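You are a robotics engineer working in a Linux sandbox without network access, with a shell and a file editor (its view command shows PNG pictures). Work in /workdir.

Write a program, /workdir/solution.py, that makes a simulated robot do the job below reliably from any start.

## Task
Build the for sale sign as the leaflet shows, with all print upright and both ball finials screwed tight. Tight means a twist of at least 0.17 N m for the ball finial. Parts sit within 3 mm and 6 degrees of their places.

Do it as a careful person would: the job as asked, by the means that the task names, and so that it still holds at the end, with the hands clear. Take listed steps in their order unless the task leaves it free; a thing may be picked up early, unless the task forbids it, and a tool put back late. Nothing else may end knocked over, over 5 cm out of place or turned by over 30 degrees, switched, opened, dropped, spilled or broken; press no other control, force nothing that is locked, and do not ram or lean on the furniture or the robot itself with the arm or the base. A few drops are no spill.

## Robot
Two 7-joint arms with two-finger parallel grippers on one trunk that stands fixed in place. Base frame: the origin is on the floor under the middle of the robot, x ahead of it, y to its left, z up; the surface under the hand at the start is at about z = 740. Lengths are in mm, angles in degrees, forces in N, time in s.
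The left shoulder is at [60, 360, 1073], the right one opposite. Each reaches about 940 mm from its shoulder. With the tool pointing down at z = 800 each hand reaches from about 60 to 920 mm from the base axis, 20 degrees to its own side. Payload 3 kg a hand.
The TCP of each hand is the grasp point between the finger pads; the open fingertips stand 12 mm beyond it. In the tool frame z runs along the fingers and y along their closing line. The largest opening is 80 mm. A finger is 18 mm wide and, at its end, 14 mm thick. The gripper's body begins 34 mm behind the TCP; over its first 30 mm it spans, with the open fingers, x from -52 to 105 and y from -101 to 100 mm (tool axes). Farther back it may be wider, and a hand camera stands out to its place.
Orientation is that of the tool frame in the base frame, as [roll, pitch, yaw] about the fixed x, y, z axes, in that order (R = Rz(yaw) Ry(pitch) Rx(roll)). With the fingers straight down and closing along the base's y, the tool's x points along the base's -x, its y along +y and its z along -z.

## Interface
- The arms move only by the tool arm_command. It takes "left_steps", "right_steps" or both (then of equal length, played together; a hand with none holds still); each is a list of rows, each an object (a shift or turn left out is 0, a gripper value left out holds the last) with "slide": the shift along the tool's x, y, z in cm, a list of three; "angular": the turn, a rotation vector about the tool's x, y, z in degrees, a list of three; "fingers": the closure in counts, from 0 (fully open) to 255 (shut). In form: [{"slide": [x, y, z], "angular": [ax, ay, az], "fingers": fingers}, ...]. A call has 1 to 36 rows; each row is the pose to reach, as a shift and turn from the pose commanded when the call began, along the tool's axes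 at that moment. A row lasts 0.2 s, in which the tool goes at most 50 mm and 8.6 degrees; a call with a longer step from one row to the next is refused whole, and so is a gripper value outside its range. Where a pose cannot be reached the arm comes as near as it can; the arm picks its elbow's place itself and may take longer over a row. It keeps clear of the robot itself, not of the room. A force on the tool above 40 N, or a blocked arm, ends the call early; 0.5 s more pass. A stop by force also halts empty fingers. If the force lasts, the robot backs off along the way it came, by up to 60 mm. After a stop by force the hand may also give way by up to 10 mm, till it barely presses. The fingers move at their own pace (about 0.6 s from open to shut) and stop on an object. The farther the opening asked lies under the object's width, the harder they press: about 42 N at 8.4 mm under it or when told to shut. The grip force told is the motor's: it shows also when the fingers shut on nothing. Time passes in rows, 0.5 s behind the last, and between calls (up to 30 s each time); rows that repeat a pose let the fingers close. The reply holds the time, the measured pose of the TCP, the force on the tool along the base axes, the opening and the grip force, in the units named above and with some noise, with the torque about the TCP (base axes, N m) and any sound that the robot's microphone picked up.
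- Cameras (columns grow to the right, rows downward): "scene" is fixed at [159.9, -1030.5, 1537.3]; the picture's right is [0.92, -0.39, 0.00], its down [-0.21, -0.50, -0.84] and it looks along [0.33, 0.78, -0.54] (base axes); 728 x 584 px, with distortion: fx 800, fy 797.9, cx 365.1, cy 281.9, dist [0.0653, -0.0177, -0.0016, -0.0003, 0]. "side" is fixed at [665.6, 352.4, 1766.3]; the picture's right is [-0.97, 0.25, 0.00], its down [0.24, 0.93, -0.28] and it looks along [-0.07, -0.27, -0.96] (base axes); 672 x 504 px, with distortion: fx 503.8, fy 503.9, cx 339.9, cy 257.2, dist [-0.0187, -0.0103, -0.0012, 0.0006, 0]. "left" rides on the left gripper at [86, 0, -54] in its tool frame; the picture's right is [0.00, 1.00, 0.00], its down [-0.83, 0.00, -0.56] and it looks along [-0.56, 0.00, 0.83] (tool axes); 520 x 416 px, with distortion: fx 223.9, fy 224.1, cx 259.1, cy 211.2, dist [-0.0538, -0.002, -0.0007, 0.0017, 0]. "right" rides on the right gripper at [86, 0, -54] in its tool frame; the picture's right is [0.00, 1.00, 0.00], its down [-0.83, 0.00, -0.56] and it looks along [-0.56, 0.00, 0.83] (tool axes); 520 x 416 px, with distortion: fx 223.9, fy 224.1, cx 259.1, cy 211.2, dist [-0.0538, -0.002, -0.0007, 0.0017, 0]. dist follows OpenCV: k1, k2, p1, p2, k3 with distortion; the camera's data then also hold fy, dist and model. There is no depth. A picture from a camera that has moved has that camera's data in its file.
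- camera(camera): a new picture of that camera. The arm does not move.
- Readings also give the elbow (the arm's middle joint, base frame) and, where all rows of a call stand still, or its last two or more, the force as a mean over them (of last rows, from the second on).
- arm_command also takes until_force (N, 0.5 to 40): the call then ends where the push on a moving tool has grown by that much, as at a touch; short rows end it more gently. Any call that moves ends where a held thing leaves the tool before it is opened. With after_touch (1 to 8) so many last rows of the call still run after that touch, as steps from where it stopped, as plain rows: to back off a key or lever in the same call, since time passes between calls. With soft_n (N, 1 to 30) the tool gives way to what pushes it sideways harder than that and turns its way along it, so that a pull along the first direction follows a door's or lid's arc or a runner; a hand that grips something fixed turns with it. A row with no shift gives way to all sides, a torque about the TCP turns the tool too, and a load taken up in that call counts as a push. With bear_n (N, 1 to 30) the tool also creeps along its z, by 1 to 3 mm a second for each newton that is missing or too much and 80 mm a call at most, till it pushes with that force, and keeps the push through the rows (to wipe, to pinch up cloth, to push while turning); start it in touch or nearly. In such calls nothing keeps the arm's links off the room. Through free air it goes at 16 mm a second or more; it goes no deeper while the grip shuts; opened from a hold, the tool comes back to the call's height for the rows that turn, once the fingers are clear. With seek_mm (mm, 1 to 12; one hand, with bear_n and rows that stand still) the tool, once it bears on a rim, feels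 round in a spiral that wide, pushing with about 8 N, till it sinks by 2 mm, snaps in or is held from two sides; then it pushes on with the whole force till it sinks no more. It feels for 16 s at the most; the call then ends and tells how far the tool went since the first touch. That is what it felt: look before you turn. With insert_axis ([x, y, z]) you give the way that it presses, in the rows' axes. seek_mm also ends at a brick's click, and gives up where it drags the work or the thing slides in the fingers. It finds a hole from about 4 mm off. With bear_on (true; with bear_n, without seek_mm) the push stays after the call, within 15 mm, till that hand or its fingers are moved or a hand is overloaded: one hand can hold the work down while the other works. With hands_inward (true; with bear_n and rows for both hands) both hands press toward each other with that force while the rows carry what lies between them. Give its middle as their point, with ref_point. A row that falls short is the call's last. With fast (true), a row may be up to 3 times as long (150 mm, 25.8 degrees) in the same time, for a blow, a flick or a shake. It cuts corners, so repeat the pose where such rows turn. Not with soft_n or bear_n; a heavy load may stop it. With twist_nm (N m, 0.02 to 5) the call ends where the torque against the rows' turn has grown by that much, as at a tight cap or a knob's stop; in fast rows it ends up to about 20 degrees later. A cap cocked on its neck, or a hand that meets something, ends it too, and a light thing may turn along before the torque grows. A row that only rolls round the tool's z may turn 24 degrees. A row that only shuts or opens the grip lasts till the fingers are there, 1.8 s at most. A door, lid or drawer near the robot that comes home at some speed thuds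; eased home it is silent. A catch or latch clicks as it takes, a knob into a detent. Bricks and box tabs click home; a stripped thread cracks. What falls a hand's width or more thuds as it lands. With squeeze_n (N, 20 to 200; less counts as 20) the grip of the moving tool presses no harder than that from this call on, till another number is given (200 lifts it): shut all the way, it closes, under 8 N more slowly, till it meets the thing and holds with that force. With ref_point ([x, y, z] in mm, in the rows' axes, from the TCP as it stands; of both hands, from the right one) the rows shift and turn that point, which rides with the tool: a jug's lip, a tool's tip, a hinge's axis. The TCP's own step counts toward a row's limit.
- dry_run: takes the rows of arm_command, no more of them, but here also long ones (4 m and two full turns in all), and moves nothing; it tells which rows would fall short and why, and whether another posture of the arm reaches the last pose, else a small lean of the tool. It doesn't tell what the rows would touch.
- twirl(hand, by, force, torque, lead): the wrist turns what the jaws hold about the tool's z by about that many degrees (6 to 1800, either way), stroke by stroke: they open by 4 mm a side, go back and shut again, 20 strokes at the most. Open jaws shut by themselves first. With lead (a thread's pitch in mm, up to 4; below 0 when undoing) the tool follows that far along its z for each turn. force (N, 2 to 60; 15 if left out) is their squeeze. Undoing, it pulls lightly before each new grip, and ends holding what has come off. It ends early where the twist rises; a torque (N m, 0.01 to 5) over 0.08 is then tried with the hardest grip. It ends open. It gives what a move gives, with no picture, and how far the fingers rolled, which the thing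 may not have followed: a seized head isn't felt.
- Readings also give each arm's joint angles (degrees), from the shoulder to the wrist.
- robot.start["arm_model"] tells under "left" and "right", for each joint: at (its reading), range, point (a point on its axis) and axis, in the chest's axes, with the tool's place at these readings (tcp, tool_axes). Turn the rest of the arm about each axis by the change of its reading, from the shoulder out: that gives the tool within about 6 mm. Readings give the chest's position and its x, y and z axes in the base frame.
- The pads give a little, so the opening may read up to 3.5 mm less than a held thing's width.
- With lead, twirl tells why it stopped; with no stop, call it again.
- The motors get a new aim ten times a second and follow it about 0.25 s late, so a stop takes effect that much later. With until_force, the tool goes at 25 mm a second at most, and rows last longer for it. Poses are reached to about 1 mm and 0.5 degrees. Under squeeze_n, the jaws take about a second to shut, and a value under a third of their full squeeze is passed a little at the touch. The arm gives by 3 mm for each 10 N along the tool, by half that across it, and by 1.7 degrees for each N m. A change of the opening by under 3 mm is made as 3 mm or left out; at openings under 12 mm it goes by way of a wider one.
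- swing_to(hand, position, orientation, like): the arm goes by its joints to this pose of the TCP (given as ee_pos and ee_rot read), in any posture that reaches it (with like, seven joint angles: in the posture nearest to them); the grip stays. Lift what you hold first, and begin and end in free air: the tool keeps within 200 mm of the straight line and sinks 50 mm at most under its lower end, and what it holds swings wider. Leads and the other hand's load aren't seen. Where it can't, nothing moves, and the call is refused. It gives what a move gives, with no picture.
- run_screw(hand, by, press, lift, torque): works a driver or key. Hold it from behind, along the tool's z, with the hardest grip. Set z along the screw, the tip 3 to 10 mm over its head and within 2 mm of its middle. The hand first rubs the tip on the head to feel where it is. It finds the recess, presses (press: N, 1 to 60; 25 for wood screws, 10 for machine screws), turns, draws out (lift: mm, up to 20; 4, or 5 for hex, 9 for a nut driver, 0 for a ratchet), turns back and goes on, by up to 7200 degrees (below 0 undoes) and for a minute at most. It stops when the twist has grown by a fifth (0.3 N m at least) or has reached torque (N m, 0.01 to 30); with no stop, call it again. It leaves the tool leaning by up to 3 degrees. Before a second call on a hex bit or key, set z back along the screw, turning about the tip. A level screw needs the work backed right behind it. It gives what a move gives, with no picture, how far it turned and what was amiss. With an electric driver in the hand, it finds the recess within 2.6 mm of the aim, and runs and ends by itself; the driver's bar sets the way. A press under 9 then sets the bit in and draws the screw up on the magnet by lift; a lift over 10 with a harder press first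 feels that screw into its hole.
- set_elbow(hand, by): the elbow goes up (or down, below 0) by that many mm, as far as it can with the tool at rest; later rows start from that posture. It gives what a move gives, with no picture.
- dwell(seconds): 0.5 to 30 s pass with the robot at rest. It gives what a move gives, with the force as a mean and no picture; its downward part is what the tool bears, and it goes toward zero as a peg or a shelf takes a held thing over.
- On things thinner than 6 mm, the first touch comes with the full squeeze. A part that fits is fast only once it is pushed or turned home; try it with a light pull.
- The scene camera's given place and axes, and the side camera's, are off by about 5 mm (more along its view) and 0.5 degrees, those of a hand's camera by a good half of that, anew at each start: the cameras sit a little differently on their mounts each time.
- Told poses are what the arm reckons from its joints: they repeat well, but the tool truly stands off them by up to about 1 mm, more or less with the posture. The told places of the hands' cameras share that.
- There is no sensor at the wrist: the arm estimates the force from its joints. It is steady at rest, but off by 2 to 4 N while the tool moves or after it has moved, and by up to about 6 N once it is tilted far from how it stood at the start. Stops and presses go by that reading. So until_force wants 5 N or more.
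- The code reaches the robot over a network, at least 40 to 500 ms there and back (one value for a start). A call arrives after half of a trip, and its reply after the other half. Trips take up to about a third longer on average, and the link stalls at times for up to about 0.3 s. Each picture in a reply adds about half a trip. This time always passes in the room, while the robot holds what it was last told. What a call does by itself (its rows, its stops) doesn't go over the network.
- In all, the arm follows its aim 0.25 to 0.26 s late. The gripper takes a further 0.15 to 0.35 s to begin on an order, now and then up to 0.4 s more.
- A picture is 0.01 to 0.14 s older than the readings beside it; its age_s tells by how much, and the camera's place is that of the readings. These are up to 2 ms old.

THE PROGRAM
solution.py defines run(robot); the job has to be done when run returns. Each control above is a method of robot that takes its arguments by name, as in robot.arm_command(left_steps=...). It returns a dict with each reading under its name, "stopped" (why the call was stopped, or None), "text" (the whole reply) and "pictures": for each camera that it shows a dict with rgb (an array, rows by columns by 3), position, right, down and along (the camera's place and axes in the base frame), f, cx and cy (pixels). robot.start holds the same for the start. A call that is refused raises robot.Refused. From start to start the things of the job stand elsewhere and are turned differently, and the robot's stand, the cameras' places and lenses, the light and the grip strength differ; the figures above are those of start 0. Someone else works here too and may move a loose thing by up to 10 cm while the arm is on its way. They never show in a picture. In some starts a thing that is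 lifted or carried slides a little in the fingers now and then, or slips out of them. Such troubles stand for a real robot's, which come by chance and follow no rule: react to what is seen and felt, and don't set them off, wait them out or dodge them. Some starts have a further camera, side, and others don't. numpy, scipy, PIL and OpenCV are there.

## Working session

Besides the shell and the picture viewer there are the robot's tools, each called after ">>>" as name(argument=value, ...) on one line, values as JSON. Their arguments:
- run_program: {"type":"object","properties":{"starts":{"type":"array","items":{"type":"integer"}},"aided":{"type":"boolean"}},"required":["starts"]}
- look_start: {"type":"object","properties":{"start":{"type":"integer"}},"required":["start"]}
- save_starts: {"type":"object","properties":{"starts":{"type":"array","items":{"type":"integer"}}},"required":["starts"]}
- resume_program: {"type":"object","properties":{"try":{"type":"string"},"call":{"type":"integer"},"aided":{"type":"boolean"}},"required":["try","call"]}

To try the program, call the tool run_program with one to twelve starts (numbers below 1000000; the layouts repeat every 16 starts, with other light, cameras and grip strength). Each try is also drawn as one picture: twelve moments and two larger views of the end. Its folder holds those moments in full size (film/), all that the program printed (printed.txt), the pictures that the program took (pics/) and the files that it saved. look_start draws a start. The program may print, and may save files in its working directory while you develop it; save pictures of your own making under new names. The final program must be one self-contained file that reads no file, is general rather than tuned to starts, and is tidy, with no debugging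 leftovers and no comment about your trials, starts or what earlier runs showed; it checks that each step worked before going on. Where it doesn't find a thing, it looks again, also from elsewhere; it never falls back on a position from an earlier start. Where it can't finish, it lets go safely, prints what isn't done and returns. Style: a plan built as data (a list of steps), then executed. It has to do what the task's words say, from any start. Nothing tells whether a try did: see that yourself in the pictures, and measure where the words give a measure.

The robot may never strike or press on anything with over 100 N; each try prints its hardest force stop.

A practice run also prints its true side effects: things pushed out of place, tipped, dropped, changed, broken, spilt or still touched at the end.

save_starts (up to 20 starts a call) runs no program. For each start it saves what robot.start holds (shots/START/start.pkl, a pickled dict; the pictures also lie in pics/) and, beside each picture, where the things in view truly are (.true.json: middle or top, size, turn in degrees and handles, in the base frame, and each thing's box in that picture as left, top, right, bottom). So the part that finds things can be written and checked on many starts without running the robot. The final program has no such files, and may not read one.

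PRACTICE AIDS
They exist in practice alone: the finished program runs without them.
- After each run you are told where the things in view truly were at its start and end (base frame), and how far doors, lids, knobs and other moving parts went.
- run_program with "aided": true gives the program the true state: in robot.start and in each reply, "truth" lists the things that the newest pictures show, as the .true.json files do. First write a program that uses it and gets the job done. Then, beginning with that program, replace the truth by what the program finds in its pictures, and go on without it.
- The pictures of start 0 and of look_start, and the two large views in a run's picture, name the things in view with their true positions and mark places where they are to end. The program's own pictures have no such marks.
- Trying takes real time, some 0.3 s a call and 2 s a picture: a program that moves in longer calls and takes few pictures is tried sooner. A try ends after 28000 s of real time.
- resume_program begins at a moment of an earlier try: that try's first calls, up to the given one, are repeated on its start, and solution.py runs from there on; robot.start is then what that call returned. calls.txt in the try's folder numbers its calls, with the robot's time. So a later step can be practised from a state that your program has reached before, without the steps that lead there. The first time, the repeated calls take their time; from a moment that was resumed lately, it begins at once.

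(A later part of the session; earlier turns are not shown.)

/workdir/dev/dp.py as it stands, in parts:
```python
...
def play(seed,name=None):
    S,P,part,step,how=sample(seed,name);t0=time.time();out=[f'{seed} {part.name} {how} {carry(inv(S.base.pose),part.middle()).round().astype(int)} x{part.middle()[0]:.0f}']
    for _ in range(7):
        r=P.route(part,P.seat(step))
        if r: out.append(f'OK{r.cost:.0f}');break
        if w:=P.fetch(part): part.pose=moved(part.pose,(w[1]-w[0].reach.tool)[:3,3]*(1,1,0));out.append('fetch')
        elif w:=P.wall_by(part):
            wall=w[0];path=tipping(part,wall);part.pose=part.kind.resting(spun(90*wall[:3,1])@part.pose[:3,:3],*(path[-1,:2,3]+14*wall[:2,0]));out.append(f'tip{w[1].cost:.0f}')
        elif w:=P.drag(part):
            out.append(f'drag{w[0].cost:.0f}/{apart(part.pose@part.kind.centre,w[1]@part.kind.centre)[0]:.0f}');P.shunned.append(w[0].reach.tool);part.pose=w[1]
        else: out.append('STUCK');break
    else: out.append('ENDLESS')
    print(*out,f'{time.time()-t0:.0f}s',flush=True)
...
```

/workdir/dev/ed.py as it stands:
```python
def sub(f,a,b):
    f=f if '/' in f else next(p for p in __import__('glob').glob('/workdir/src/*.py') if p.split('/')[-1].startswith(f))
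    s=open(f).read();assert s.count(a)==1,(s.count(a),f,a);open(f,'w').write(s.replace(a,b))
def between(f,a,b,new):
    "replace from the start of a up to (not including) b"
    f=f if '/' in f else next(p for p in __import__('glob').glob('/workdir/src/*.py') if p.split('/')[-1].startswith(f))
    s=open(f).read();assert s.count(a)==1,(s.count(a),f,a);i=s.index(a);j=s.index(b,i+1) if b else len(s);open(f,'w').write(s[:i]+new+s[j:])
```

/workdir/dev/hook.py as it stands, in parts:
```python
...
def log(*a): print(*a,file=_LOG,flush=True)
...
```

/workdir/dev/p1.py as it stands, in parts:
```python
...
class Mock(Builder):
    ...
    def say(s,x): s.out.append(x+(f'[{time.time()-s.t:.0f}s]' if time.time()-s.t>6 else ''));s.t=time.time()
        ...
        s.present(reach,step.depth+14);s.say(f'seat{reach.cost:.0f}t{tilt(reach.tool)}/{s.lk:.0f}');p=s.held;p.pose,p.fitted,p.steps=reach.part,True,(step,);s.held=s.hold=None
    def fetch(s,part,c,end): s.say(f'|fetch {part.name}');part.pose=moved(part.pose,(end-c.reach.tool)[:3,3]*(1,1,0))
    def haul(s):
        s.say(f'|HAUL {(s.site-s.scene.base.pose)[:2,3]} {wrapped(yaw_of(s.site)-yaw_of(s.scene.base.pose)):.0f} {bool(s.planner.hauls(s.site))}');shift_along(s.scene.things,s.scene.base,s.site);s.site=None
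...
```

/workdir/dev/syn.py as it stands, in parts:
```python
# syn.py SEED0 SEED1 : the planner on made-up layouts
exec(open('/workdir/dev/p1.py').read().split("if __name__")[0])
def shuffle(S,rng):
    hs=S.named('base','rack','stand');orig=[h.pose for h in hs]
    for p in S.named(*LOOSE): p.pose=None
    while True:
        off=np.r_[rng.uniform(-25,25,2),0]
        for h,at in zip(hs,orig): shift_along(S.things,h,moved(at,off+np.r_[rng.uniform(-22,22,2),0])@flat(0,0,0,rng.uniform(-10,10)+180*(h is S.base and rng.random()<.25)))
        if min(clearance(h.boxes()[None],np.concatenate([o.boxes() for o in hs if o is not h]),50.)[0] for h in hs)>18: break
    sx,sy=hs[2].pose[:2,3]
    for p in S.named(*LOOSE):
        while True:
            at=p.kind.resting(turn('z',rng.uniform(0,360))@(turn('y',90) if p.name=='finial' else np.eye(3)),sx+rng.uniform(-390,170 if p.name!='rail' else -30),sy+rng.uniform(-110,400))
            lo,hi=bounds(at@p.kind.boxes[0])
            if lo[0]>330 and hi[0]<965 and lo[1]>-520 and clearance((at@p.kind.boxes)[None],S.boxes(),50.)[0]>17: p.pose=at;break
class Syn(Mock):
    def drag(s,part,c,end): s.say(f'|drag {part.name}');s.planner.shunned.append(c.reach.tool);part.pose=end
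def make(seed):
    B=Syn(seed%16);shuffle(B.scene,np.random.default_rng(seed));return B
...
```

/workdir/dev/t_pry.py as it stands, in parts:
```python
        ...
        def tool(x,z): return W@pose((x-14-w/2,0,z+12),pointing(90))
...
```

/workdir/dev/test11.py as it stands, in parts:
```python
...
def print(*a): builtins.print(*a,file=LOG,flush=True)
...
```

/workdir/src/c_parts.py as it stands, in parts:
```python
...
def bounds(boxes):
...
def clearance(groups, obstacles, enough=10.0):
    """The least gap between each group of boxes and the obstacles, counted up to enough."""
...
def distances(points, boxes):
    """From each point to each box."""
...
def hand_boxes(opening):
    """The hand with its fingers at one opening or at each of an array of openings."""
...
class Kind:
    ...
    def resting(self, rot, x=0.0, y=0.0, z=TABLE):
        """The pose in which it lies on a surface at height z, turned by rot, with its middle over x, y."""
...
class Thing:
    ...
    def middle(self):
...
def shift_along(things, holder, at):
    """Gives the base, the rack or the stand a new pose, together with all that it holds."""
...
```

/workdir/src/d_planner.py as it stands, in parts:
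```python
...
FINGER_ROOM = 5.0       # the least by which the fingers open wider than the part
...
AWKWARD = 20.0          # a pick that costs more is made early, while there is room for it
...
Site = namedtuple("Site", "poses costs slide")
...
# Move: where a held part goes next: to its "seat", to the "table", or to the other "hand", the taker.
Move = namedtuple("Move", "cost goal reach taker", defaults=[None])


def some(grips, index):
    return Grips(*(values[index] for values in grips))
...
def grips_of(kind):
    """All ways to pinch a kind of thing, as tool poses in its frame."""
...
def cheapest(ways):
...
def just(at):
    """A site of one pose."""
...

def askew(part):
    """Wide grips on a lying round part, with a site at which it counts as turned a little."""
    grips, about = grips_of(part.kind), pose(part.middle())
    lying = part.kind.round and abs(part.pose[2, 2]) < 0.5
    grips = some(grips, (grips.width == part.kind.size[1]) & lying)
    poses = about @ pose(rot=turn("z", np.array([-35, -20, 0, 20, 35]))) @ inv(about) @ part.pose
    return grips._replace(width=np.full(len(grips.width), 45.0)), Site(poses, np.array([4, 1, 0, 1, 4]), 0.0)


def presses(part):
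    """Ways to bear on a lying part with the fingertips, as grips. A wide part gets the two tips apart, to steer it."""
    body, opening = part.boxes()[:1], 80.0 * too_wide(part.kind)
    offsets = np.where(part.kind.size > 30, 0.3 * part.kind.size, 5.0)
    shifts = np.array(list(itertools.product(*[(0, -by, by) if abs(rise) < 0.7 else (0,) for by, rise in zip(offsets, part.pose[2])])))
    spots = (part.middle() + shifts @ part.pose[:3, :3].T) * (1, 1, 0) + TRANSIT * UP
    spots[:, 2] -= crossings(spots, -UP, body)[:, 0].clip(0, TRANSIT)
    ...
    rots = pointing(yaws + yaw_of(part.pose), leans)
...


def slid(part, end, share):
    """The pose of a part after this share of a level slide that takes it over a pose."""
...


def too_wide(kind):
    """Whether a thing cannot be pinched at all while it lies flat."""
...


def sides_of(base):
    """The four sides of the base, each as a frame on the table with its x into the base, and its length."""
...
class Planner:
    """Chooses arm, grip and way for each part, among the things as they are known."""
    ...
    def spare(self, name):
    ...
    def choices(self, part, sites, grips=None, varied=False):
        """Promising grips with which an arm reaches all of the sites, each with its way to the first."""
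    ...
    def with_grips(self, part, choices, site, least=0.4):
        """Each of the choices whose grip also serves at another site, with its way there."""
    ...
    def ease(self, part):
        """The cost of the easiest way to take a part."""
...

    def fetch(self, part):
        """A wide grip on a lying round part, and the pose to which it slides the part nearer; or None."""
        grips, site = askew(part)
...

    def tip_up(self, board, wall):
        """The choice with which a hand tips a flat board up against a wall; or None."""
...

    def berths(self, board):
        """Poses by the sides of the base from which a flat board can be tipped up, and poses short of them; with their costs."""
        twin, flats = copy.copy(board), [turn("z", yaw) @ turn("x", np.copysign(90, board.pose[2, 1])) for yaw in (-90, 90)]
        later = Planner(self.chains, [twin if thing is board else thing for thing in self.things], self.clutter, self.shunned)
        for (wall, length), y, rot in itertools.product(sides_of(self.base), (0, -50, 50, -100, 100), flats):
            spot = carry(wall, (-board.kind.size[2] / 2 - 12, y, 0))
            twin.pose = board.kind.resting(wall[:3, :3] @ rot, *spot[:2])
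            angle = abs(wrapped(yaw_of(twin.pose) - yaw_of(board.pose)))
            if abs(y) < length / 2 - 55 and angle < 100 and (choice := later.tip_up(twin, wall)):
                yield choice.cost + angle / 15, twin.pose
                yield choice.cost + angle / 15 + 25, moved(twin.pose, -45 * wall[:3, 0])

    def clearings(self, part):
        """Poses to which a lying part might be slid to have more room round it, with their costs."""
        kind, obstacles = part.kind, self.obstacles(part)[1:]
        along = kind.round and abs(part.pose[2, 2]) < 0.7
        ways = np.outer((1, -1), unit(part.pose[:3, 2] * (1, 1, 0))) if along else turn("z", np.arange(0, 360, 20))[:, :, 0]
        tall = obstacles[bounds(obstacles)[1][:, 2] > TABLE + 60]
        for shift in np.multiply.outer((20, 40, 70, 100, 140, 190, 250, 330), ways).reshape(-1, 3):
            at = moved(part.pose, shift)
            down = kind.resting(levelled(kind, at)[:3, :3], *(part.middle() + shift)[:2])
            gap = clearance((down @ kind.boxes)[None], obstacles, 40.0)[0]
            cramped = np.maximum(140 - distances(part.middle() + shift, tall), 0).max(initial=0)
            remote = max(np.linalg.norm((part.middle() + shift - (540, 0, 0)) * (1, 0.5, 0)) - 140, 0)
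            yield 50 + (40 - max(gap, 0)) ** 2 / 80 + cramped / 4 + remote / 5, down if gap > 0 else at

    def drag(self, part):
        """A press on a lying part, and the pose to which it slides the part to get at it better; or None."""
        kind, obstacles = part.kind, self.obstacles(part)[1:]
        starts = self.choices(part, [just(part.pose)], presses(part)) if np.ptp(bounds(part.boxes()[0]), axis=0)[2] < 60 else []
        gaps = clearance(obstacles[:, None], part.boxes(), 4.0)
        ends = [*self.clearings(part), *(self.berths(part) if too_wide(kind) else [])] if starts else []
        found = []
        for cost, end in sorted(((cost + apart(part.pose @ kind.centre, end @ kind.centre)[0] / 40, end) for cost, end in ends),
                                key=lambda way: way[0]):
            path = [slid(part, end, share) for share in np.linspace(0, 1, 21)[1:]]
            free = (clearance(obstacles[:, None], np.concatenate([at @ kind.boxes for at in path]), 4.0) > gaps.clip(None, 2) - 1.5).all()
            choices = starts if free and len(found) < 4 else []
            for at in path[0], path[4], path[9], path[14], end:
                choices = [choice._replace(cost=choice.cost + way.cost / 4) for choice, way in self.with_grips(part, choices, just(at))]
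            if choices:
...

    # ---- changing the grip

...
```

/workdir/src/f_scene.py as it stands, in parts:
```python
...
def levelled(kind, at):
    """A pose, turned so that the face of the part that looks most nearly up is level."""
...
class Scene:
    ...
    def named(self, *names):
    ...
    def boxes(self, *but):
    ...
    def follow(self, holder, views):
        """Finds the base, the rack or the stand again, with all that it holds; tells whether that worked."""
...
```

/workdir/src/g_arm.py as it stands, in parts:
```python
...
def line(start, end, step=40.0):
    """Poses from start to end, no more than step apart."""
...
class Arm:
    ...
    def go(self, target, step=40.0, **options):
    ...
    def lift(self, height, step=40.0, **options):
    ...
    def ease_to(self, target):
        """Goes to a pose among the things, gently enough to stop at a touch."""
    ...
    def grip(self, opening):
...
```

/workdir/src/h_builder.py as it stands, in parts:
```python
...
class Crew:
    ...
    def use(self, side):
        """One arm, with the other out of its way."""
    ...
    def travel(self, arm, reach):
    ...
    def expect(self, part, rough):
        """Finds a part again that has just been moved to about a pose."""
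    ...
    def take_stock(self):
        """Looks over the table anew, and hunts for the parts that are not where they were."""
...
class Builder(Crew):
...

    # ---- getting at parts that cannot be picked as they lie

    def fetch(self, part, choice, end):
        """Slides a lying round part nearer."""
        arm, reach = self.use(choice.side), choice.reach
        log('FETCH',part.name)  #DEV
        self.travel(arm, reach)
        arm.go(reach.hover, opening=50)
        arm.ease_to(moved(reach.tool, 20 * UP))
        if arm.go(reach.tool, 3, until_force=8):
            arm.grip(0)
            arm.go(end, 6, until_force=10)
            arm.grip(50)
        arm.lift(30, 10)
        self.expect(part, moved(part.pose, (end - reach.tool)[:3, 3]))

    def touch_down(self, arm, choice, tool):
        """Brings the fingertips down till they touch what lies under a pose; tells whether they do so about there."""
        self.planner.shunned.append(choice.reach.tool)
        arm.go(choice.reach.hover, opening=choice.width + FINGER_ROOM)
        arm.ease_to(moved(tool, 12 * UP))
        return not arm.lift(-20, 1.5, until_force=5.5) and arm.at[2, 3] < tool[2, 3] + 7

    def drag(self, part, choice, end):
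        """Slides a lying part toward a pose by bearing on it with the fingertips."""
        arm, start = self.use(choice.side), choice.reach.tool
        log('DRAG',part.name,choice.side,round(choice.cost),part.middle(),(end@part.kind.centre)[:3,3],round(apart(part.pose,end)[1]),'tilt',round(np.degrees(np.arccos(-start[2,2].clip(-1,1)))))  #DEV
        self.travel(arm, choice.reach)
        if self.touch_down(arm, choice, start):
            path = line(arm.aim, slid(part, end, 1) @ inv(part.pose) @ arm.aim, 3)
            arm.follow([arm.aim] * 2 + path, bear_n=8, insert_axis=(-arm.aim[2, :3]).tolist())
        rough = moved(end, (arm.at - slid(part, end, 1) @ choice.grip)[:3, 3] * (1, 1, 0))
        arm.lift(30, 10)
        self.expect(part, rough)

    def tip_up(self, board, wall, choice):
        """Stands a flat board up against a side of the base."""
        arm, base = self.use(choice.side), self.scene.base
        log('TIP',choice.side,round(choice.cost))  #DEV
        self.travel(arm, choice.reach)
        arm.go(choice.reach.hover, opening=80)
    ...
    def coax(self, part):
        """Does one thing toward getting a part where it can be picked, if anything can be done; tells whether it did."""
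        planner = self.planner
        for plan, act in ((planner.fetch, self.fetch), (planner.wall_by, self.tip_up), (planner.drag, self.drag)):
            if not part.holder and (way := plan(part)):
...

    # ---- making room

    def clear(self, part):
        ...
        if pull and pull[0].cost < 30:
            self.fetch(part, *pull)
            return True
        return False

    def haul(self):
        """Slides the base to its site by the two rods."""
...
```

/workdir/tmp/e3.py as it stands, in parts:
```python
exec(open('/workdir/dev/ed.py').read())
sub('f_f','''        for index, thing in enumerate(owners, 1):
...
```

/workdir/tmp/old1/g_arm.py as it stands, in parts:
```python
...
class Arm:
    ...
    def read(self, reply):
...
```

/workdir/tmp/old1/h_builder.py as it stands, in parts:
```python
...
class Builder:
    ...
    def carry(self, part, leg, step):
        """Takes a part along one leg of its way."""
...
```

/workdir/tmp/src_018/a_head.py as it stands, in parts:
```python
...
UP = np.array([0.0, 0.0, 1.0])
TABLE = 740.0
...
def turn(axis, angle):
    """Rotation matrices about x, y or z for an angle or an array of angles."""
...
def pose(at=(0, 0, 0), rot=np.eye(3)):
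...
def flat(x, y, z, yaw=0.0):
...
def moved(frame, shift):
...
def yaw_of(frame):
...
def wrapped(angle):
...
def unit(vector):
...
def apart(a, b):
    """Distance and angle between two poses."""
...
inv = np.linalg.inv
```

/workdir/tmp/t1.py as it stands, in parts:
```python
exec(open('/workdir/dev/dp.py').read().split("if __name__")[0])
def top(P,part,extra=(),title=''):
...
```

```bash
cd /workdir && cat > tmp/t7.py <<'EOF'
exec(open('/workdir/dev/syn.py').read().split("if __name__=='__main__':\n  for seed in (")[0])
B=make(7);P=B.planner;part=max(B.scene.named('finial'),key=lambda p:p.middle()[0])
kind,obstacles = part.kind, P.obstacles(part)[1:]
starts=P.choices(part,[just(part.pose)],presses(part));gaps = clearance(obstacles[:, None], part.boxes(), 4.0)
print(part.pose,sorted(round(c.cost) for c in starts)[:9])
for cost,end in list(P.clearings(part))[:8]:
    path = [slid(part, end, share) for share in np.linspace(0, 1, 21)[1:]]
    free = (clearance(obstacles[:, None], np.concatenate([at @ kind.boxes for at in path]), 4.0) > gaps.clip(None, 2) - 1.5).all()
    print(round(cost),(end@kind.centre)[:3,3]-part.middle(),free,apart(end,path[-1]),[len(list(P.with_grips(part,starts,just(at)))) for at in (path[0],path[9],path[-1],end)])
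EOF
python3 tmp/t7.py
```

```text
[[  -0.     0.1   -1.   874.7]
 [  -0.    -1.    -0.1 -222.4]
 [  -1.     0.     0.   752. ]
 [   0.     0.     0.     1. ]] [2, 2, 3, 3, 3, 3, 4, 4, 5]
89 [-20.   -1.2   0. ] True (np.float64(0.0), np.float64(180.0)) [102, 93, 87, 0]
93 [20.   1.2  0. ] True (np.float64(0.0), np.float64(180.0)) [101, 15, 10, 0]
90 [-39.9  -2.5   0. ] True (np.float64(0.0), np.float64(180.0)) [102, 87, 59, 0]
96 [39.9  2.5  0. ] True (np.float64(0.0), np.float64(180.0)) [97, 10, 2, 0]
92 [-69.9  -4.3   0. ] True (np.float64(0.0), np.float64(180.0)) [99, 60, 47, 0]
102 [69.9  4.3  0. ] True (np.float64(0.0), np.float64(180.0)) [51, 2, 0, 0]
110 [-99.8  -6.1   0. ] True (np.float64(0.0), np.float64(180.0)) [98, 51, 4, 0]
108 [99.8  6.1  0. ] True (np.float64(0.0), np.float64(180.0)) [28, 0, 0, 0]
```

```bash
cd /workdir && cat > tmp/e4.py <<'EOF'
exec(open('/workdir/dev/ed.py').read())
between('d_','def askew(part):','def presses(part):','''def askew(part):
    """Wide grips on a lying round part, with a site at which it counts as turned a little."""
    grips, about = grips_of(part.kind), pose(part.middle())
    grips = some(grips, np.full(len(grips.width), lies_round(part)))
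    poses = about @ pose(rot=turn("z", np.array([-35, -20, 0, 20, 35]))) @ inv(about) @ part.pose
    return grips._replace(width=grips.width + 21), Site(poses, np.array([4, 1, 0, 1, 4]), 0.0)


def lies_round(part):
    return part.kind.round and abs(part.pose[2, 2]) < 0.5


''')
between('d_','def slid(part, end, share):','def too_wide(kind):','''def slid(part, shift, angle=0.0):
    """The pose of a part that is shifted, and turned about the vertical through its middle."""
    return flat(*(part.middle() + shift), angle) @ pose(-part.middle()) @ part.pose


''')
between('d_','    def fetch(self, part):','    def tip_up(self, board, wall):','''    # ---- getting at parts that cannot be picked as they lie

    def supposing(self, thing, at):
        """The table as it would be with a thing, and all that it holds, at another pose; and that thing on it."""
        things = [copy.copy(other) for other in self.things]
        twin = things[self.things.index(thing)]
        for other in things:
            other.holder = twin if other.holder is thing else other.holder
        shift_along(things, twin, at)
        return Planner(self.chains, things, self.clutter, self.shunned), twin

    def fetch(self, part):
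        """A wide grip on a lying round part, and the shift by which it slides the part nearer; or None."""
        grips, site = askew(part)
        found = []
        for choice, length in itertools.product(self.choices(part, [site], grips), (50, 25)):
            shift = length * unit((self.chains[choice.side].shoulder - part.middle()) * (1, 1, 0)) + UP
            load = moved(np.concatenate([choice.reach.tool @ hand_boxes(choice.width + FINGER_ROOM), part.boxes()]), shift)
            if clearance(load[None], self.obstacles(part)[1:])[0] > 3:
                found.append((choice._replace(cost=choice.cost + 100 / length), shift))
        return min(found, key=lambda way: way[0].cost, default=None)

    def tow(self, part):
        """For a part that is kept out of reach: a wide grip beside it, and the shift by which it tows the holder; or None."""
        holder, found = part.holder, []
        kept = [thing for thing in self.things if thing.holder is holder and thing.pose is not None]
        inward = min(((chain.shoulder - part.middle()) * (1, 1, 0) for chain in self.chains.values()), key=np.linalg.norm)
        shifts = [shift for shift in 42 * turn("z", np.array([0, -30, 30, -60, 60])) @ unit(inward)
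                  if clearance(moved(holder.boxes(), shift)[None], self.obstacles(holder, *kept)[1:])[0] > 3]
        for handle in kept if shifts else []:
            later, _ = self.supposing(holder, moved(holder.pose, shifts[0]))
            twin, grips = later.things[self.things.index(handle)], grips_of(handle.kind)
            grips = some(grips, grips.width < 25)
            starts = self.choices(handle, [just(handle.pose)], grips._replace(width=grips.width + 12))
            lever = np.linalg.norm(np.cross(handle.middle() - holder.middle(), unit(shifts[0]))[2])
            found += [choice._replace(cost=choice.cost + way.cost + lever / 10 + (choice.reach.tool[2, 3] - TABLE) / 10)
                      for choice, way in later.with_grips(twin, starts, just(twin.pose))]
        return (cheapest(found), shifts[0]) if found else None

''')
between('d_','    def berths(self, board):','    # ---- changing the grip','''    def berths(self, board):
        """Slides that take a flat board to a side of the base where it can be tipped up, or just short of that."""
        flats = [turn("z", yaw) @ turn("x", np.copysign(90, board.pose[2, 1])) for yaw in (-90, 90)]
        for (wall, length), y, rot in itertools.product(sides_of(self.base), (0, -50, 50, -100, 100), flats):
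            spot = carry(wall, (-board.kind.size[2] / 2 - 12, y, 0))
            later, twin = self.supposing(board, board.kind.resting(wall[:3, :3] @ rot, *spot[:2]))
            angle, shift = wrapped(yaw_of(twin.pose) - yaw_of(board.pose)), twin.middle() - board.middle()
            if abs(y) < length / 2 - 55 and abs(angle) < 100 and (choice := later.tip_up(twin, wall)):
                yield Slide(choice.cost + abs(angle) / 15 - 60, shift, angle)
                if np.linalg.norm(shift) > 60 or abs(angle) > 12:
                    yield Slide(choice.cost + abs(angle) / 15 - 35, shift - 45 * wall[:3, 0], angle)

    def clearings(self, part):
        """Slides that give a lying part more room, or bring it nearer. A round one is kept near the line of its axis."""
        kind, obstacles = part.kind, self.obstacles(part)[1:]
        tall = obstacles[bounds(obstacles)[1][:, 2] > TABLE + 60]

        def slide(shift):
            spot = part.middle() + shift
            down = kind.resting(levelled(kind, part.pose)[:3, :3], *spot[:2]) @ kind.boxes
            gap = clearance(down[None], obstacles, 40.0)[0]
            cramped = np.maximum(140 - distances(spot, tall), 0).max(initial=0)
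            remote = max(np.linalg.norm((spot - (540, 0, 0)) * (1, 0.5, 0)) - 140, 0)
            return (40 - max(gap, 0)) ** 2 / 80 + cramped / 4 + remote / 5, down[0, :3, 3] - part.middle() if gap > 0 else shift
        now = slide(np.zeros(3))[0]
        for length, way in itertools.product((20, 40, 70, 100, 140, 190, 250, 330), turn("z", np.arange(0, 360, 15))[:, :, 0]):
            across = lies_round(part) * abs(np.cross(way, part.pose[:3, 2])[2])
            if across < 0.75:
                cost, shift = slide(length * way)
                yield Slide(cost - now + 10 * across ** 2, shift, 0.0)

    def drag(self, part):
        """A press on a lying part, and the slide after which the part is easier to get at; or None."""
        obstacles, lying = self.obstacles(part)[1:], np.ptp(bounds(part.boxes()[0]), axis=0)[2] < 60
        starts = self.choices(part, [just(part.pose)], presses(part)) if lying else []
        slides = [*self.clearings(part), *(self.berths(part) if too_wide(part.kind) else [])] if starts else []
        bearable, found = clearance(obstacles[:, None], part.boxes(), 2.0) - 1.5, []
        for slide in sorted(slides, key=lambda slide: slide.cost + np.linalg.norm(slide.shift) / 40):
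            path = [slid(part, share * slide.shift * (1, 1, 0), share * slide.angle) for share in np.linspace(0, 1, 21)[1:]]
            free = (clearance(obstacles[:, None], np.concatenate([at @ part.kind.boxes for at in path]), 2.0) > bearable).all()
            choices, end = starts if free and len(found) < 16 else [], slid(part, slide.shift, slide.angle)
            for at in end, path[0], path[4], path[9], path[14]:
                choices = [choice._replace(cost=choice.cost + way.cost / 4) for choice, way in self.with_grips(part, choices, just(at))]
            if choices:
                later, twin = self.supposing(part, end)
                found.append((slide.cost + min(later.ease(twin) - 60, 0), cheapest(choices), slide))
        ways = [(gain + choice.cost + np.linalg.norm(slide.shift) / 40, choice, slide) for gain, choice, slide in found if gain < -3]
        return min(ways, key=lambda way: way[0])[1:] if ways else None

''')
sub('d_','''Move = namedtuple("Move", "cost goal reach taker", defaults=[None])
''','''Move = namedtuple("Move", "cost goal reach taker", defaults=[None])
# Slide: a shift and a turn for a part that stays lying; its cost is below 0 by what it is expected to gain.
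Slide = namedtuple("Slide", "cost shift angle")
''')
between('h_','    def fetch(self, part, choice, end):','    def touch_down(','''    def pull(self, choice, shift):
        """Pinches what lies between the widely opened fingers, slides it and lets go."""
        arm, reach, opening = self.use(choice.side), choice.reach, choice.width + FINGER_ROOM
        log('PULL',shift)  #DEV
        self.travel(arm, reach)
        arm.go(reach.hover, opening=opening)
        arm.ease_to(moved(reach.tool, 20 * UP))
        if arm.go(reach.tool, 3, until_force=8):
            arm.grip(0)
            arm.go(moved(reach.tool, shift), 6, until_force=12)
            arm.grip(opening)
        arm.lift(30, 10)

    def fetch(self, part, choice, shift):
        """Slides a lying round part nearer."""
        self.pull(choice, shift)
        self.expect(part, moved(part.pose, shift))

    def tow(self, part, choice, shift):
        """Slides the rack or the stand nearer in which a part is kept."""
        self.pull(choice, shift)
        shift_along(self.scene.things, part.holder, moved(part.holder.pose, shift))
        self.take_stock()

''')
between('h_','    def drag(self, part, choice, end):','    def tip_up(','''    def drag(self, part, choice, slide):
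        """Slides a lying part by bearing on it with the fingertips."""
        arm, start = self.use(choice.side), choice.reach.tool
        motion = slid(part, slide.shift * (1, 1, 0), slide.angle) @ inv(part.pose)
        log('DRAG',part.name,choice.side,round(choice.cost),part.middle(),slide.shift,round(slide.angle),'tilt',round(np.degrees(np.arccos(-start[2,2].clip(-1,1)))))  #DEV
        self.travel(arm, choice.reach)
        if self.touch_down(arm, choice, start):
            arm.follow([arm.aim] * 2 + line(arm.aim, motion @ arm.aim, 3), bear_n=8, insert_axis=(-arm.aim[2, :3]).tolist())
        short = (motion @ start - arm.at)[:3, 3] * (1, 1, 0)
        arm.lift(30, 10)
        self.expect(part, slid(part, slide.shift - short, slide.angle))

''')
between('h_','''        for plan, act in ((planner.fetch, self.fetch)''','''    # ---- making room''','''        means = [(planner.fetch, self.fetch), (planner.wall_by, self.tip_up), (planner.drag, self.drag)]
        if part.holder:
            means = [(planner.tow, self.tow)] * (planner.ease(part) > AWKWARD)
        for plan, act in means:
            if way := plan(part):
                act(part, *way)
                return True
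        return False

''')
sub('h_','''            self.fetch(part, *pull)
            return True
        return False

    def haul''','''            self.fetch(part, *pull)
            return True
        return self.site is None and not planner.spare("post") and planner.ease(part) == np.inf and self.coax(part)

    def haul''')
EOF
python3 tmp/e4.py; sed -i 's/means = \[(planner.tow, self.tow)\] \* (planner.ease(part) > AWKWARD)/means = [(planner.tow, self.tow)] if planner.ease(part) > AWKWARD else []/' src/h_builder.py
python3 - <<'EOF'
exec(open('/workdir/dev/ed.py').read())
sub('/workdir/dev/p1.py',"""    def fetch(s,part,c,end): s.say(f'|fetch {part.name}');part.pose=moved(part.pose,(end-c.reach.tool)[:3,3]*(1,1,0))
""","""    def fetch(s,part,c,shift): s.say(f'|FETCH {part.name}');part.pose=moved(part.pose,shift*(1,1,0))
    def drag(s,part,c,sl): s.say(f'|DRAG {part.name}');s.planner.shunned.append(c.reach.tool);part.pose=slid(part,sl.shift,sl.angle)
    def tow(s,part,c,shift): s.say(f'|TOW{c.cost:.0f}');shift_along(s.scene.things,part.holder,moved(part.holder.pose,shift))
""")
sub('/workdir/dev/syn.py',"""    def drag(s,part,c,end): s.say(f'|drag {part.name}');s.planner.shunned.append(c.reach.tool);part.pose=end
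""","    pass\n")
sub('/workdir/dev/syn.py',"if lo[0]>330 and","if min(np.linalg.norm((lo+hi)/2-(60,y,1073)) for y in(-360,360))<943 and lo[0]>330 and")
sub('/workdir/dev/dp.py',"part.pose=moved(part.pose,(w[1]-w[0].reach.tool)[:3,3]*(1,1,0))","part.pose=moved(part.pose,w[1]*(1,1,0))")
sub('/workdir/dev/dp.py',"""{apart(part.pose@part.kind.centre,w[1]@part.kind.centre)[0]:.0f}');P.shunned.append(w[0].reach.tool);part.pose=w[1]""","""{np.linalg.norm(w[1].shift):.0f}');P.shunned.append(w[0].reach.tool);at=slid(part,w[1].shift,w[1].angle);r=part.kind.resting(levelled(part.kind,at)[:3,:3],*(at@part.kind.centre)[:2,3]);part.pose=r if clearance((r@part.kind.boxes)[None],P.obstacles(part)[1:])[0]>0 else at""")
EOF
(python3 dev/syn.py x 7 10 15 23 > tmp/a.txt 2>&1 &); python3 dev/syn.py x 42 51 4 12 > tmp/b.txt 2>&1; while pgrep -f dev/syn.py >/dev/null; do sleep 3; done; cat tmp/a.txt tmp/b.txt | sed -E 's/\|(post|rail|plate|orang|teal|green|holde|pen) [^|]*//g' | cut -c1-330
```

```text
7 site[17s] |FETCH finial |finia r7[12s] table0/12 |strip l47 hand12/1 seat9t7/5 |panel l1 seat0t15/4 |finia r8 seat2t45/8 scrr0 |finia r8 seat2t45/8 scrr0 |pack r8 seat2t37/6 
10 site[73s] |HAUL [-60.  90.] 0 True |strip l62 hand18/3 seat15t37/12 |TOW4 |panel l8 seat0t15/6 |finia r13[9s] seat3t60/8 scrl0 |finia r36[8s] hand4/5 seat3t60/7 scrr0 |pack r32 table0/11 |pack l7 seat3t45/6 
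15 site[14s] |strip l55 hand18/3 seat14t22/4 |TOW4 |panel l3 seat0t22/4 |finia r7[9s] seat2t45/8 scrr0 |finia r35[7s] hand2/7 seat0t15/10 scrr0 |pack l8 seat3t45/7 
23 site[14s] |DRAG finial[6s] |finia r5 table5/15 |DRAG pack |pack r1 table0/5 |strip l47 hand12/1 seat9t7/5 |panel l0 seat0t7/5 |finia r7[7s] seat2t45/8 scrr0 |finia r34[8s] hand1/6 seat0t0/11 scrr0 |pack r7 seat3t45/5 
42 site[57s] |HAUL [-30.  30.] 30 True |pack r8 table0/5 |finia r10 table0/12 |TOW4[7s] |strip l54 hand18/3 seat14t22/4 |panel l8 seat0t7/3 |finia l7[6s] seat2t45/8 scrr0 |finia r8 seat2t45/7 scrl0 |pack r6 seat3t45/5 
51 site[17s] |DRAG finial[12s] |finia r5[15s] table0/16 |strip l53[7s] hand18/3 seat14t22/3 |panel l0 seat0t0/4 |finia l7 seat2t45/9 scrl0 |finia r7 seat2t52/10 scrr0 |pack r6 seat3t45/7 
4 site[32s] |HAUL [-90.   0.] 0 True |strip l47 hand12/1 seat9t7/5 |panel l3 seat0t22/3 |finia l7 seat2t45/13 scrl0 |finia l8 seat3t60/12 scrl0 |pack r8 seat3t45/4 
12 site[44s] |HAUL [-90. -60.] 0 True |DRAG pack |pack r0 table0/7 |strip l47 hand12/1 seat9t7/4 |panel l0 seat0t0/3 |finia r7 seat2t45/9 scrl0 |finia r7 seat3t60/9 scrr0 |pack r10 seat4t29/14 
```

```bash
cd /workdir && wc -l src/*.py && cat dev/build.sh && ls dev && nproc && free -m
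```

```text
   110 src/a_head.py
    74 src/b_kin.py
   253 src/c_parts.py
   705 src/d_planner.py
   133 src/e_views.py
   364 src/f_finding.py
   254 src/f_scene.py
   135 src/g_arm.py
   715 src/h_builder.py
  2743 total
#!/bin/bash
# build.sh [dev files...]
cd /workdir; cat src/*.py > solution.py; for f in "$@"; do cat dev/$f >> solution.py; done; python3 -m py_compile solution.py; wc -l solution.py
build.sh
c1.py
c2.py
c3.py
c4.py
c5.py
c6.py
dp.py
dr.py
ed.py
f1.py
f2.py
f3.py
f4.py
g1.py
geo.py
gf.sh
gp.py
gz.py
hook.py
idn.py
ih.py
inject.py
ld.py
lg.sh
lib0.py
lib1.py
lib2.py
m1.py
m2.py
m3.py
m4.py
m5.py
m6.py
meas.py
p1.py
p2.py
p3.py
r1.py
reach.py
rt.py
rv.py
sg.py
sheet.py
sheet2.py
sm.sh
snap.py
syn.py
t12.py
t15.py
t_corner.py
t_drag.py
t_pry.py
test11.py
tk.py
tk.sh
topview.py
tr.py
truth.py
v1.py
vd.py
x0.npy
x1.npy
2
               total        used        free      shared  buff/cache   available
Mem:            3984         341        3454          13         431        3643
Swap:              0           0           0
```

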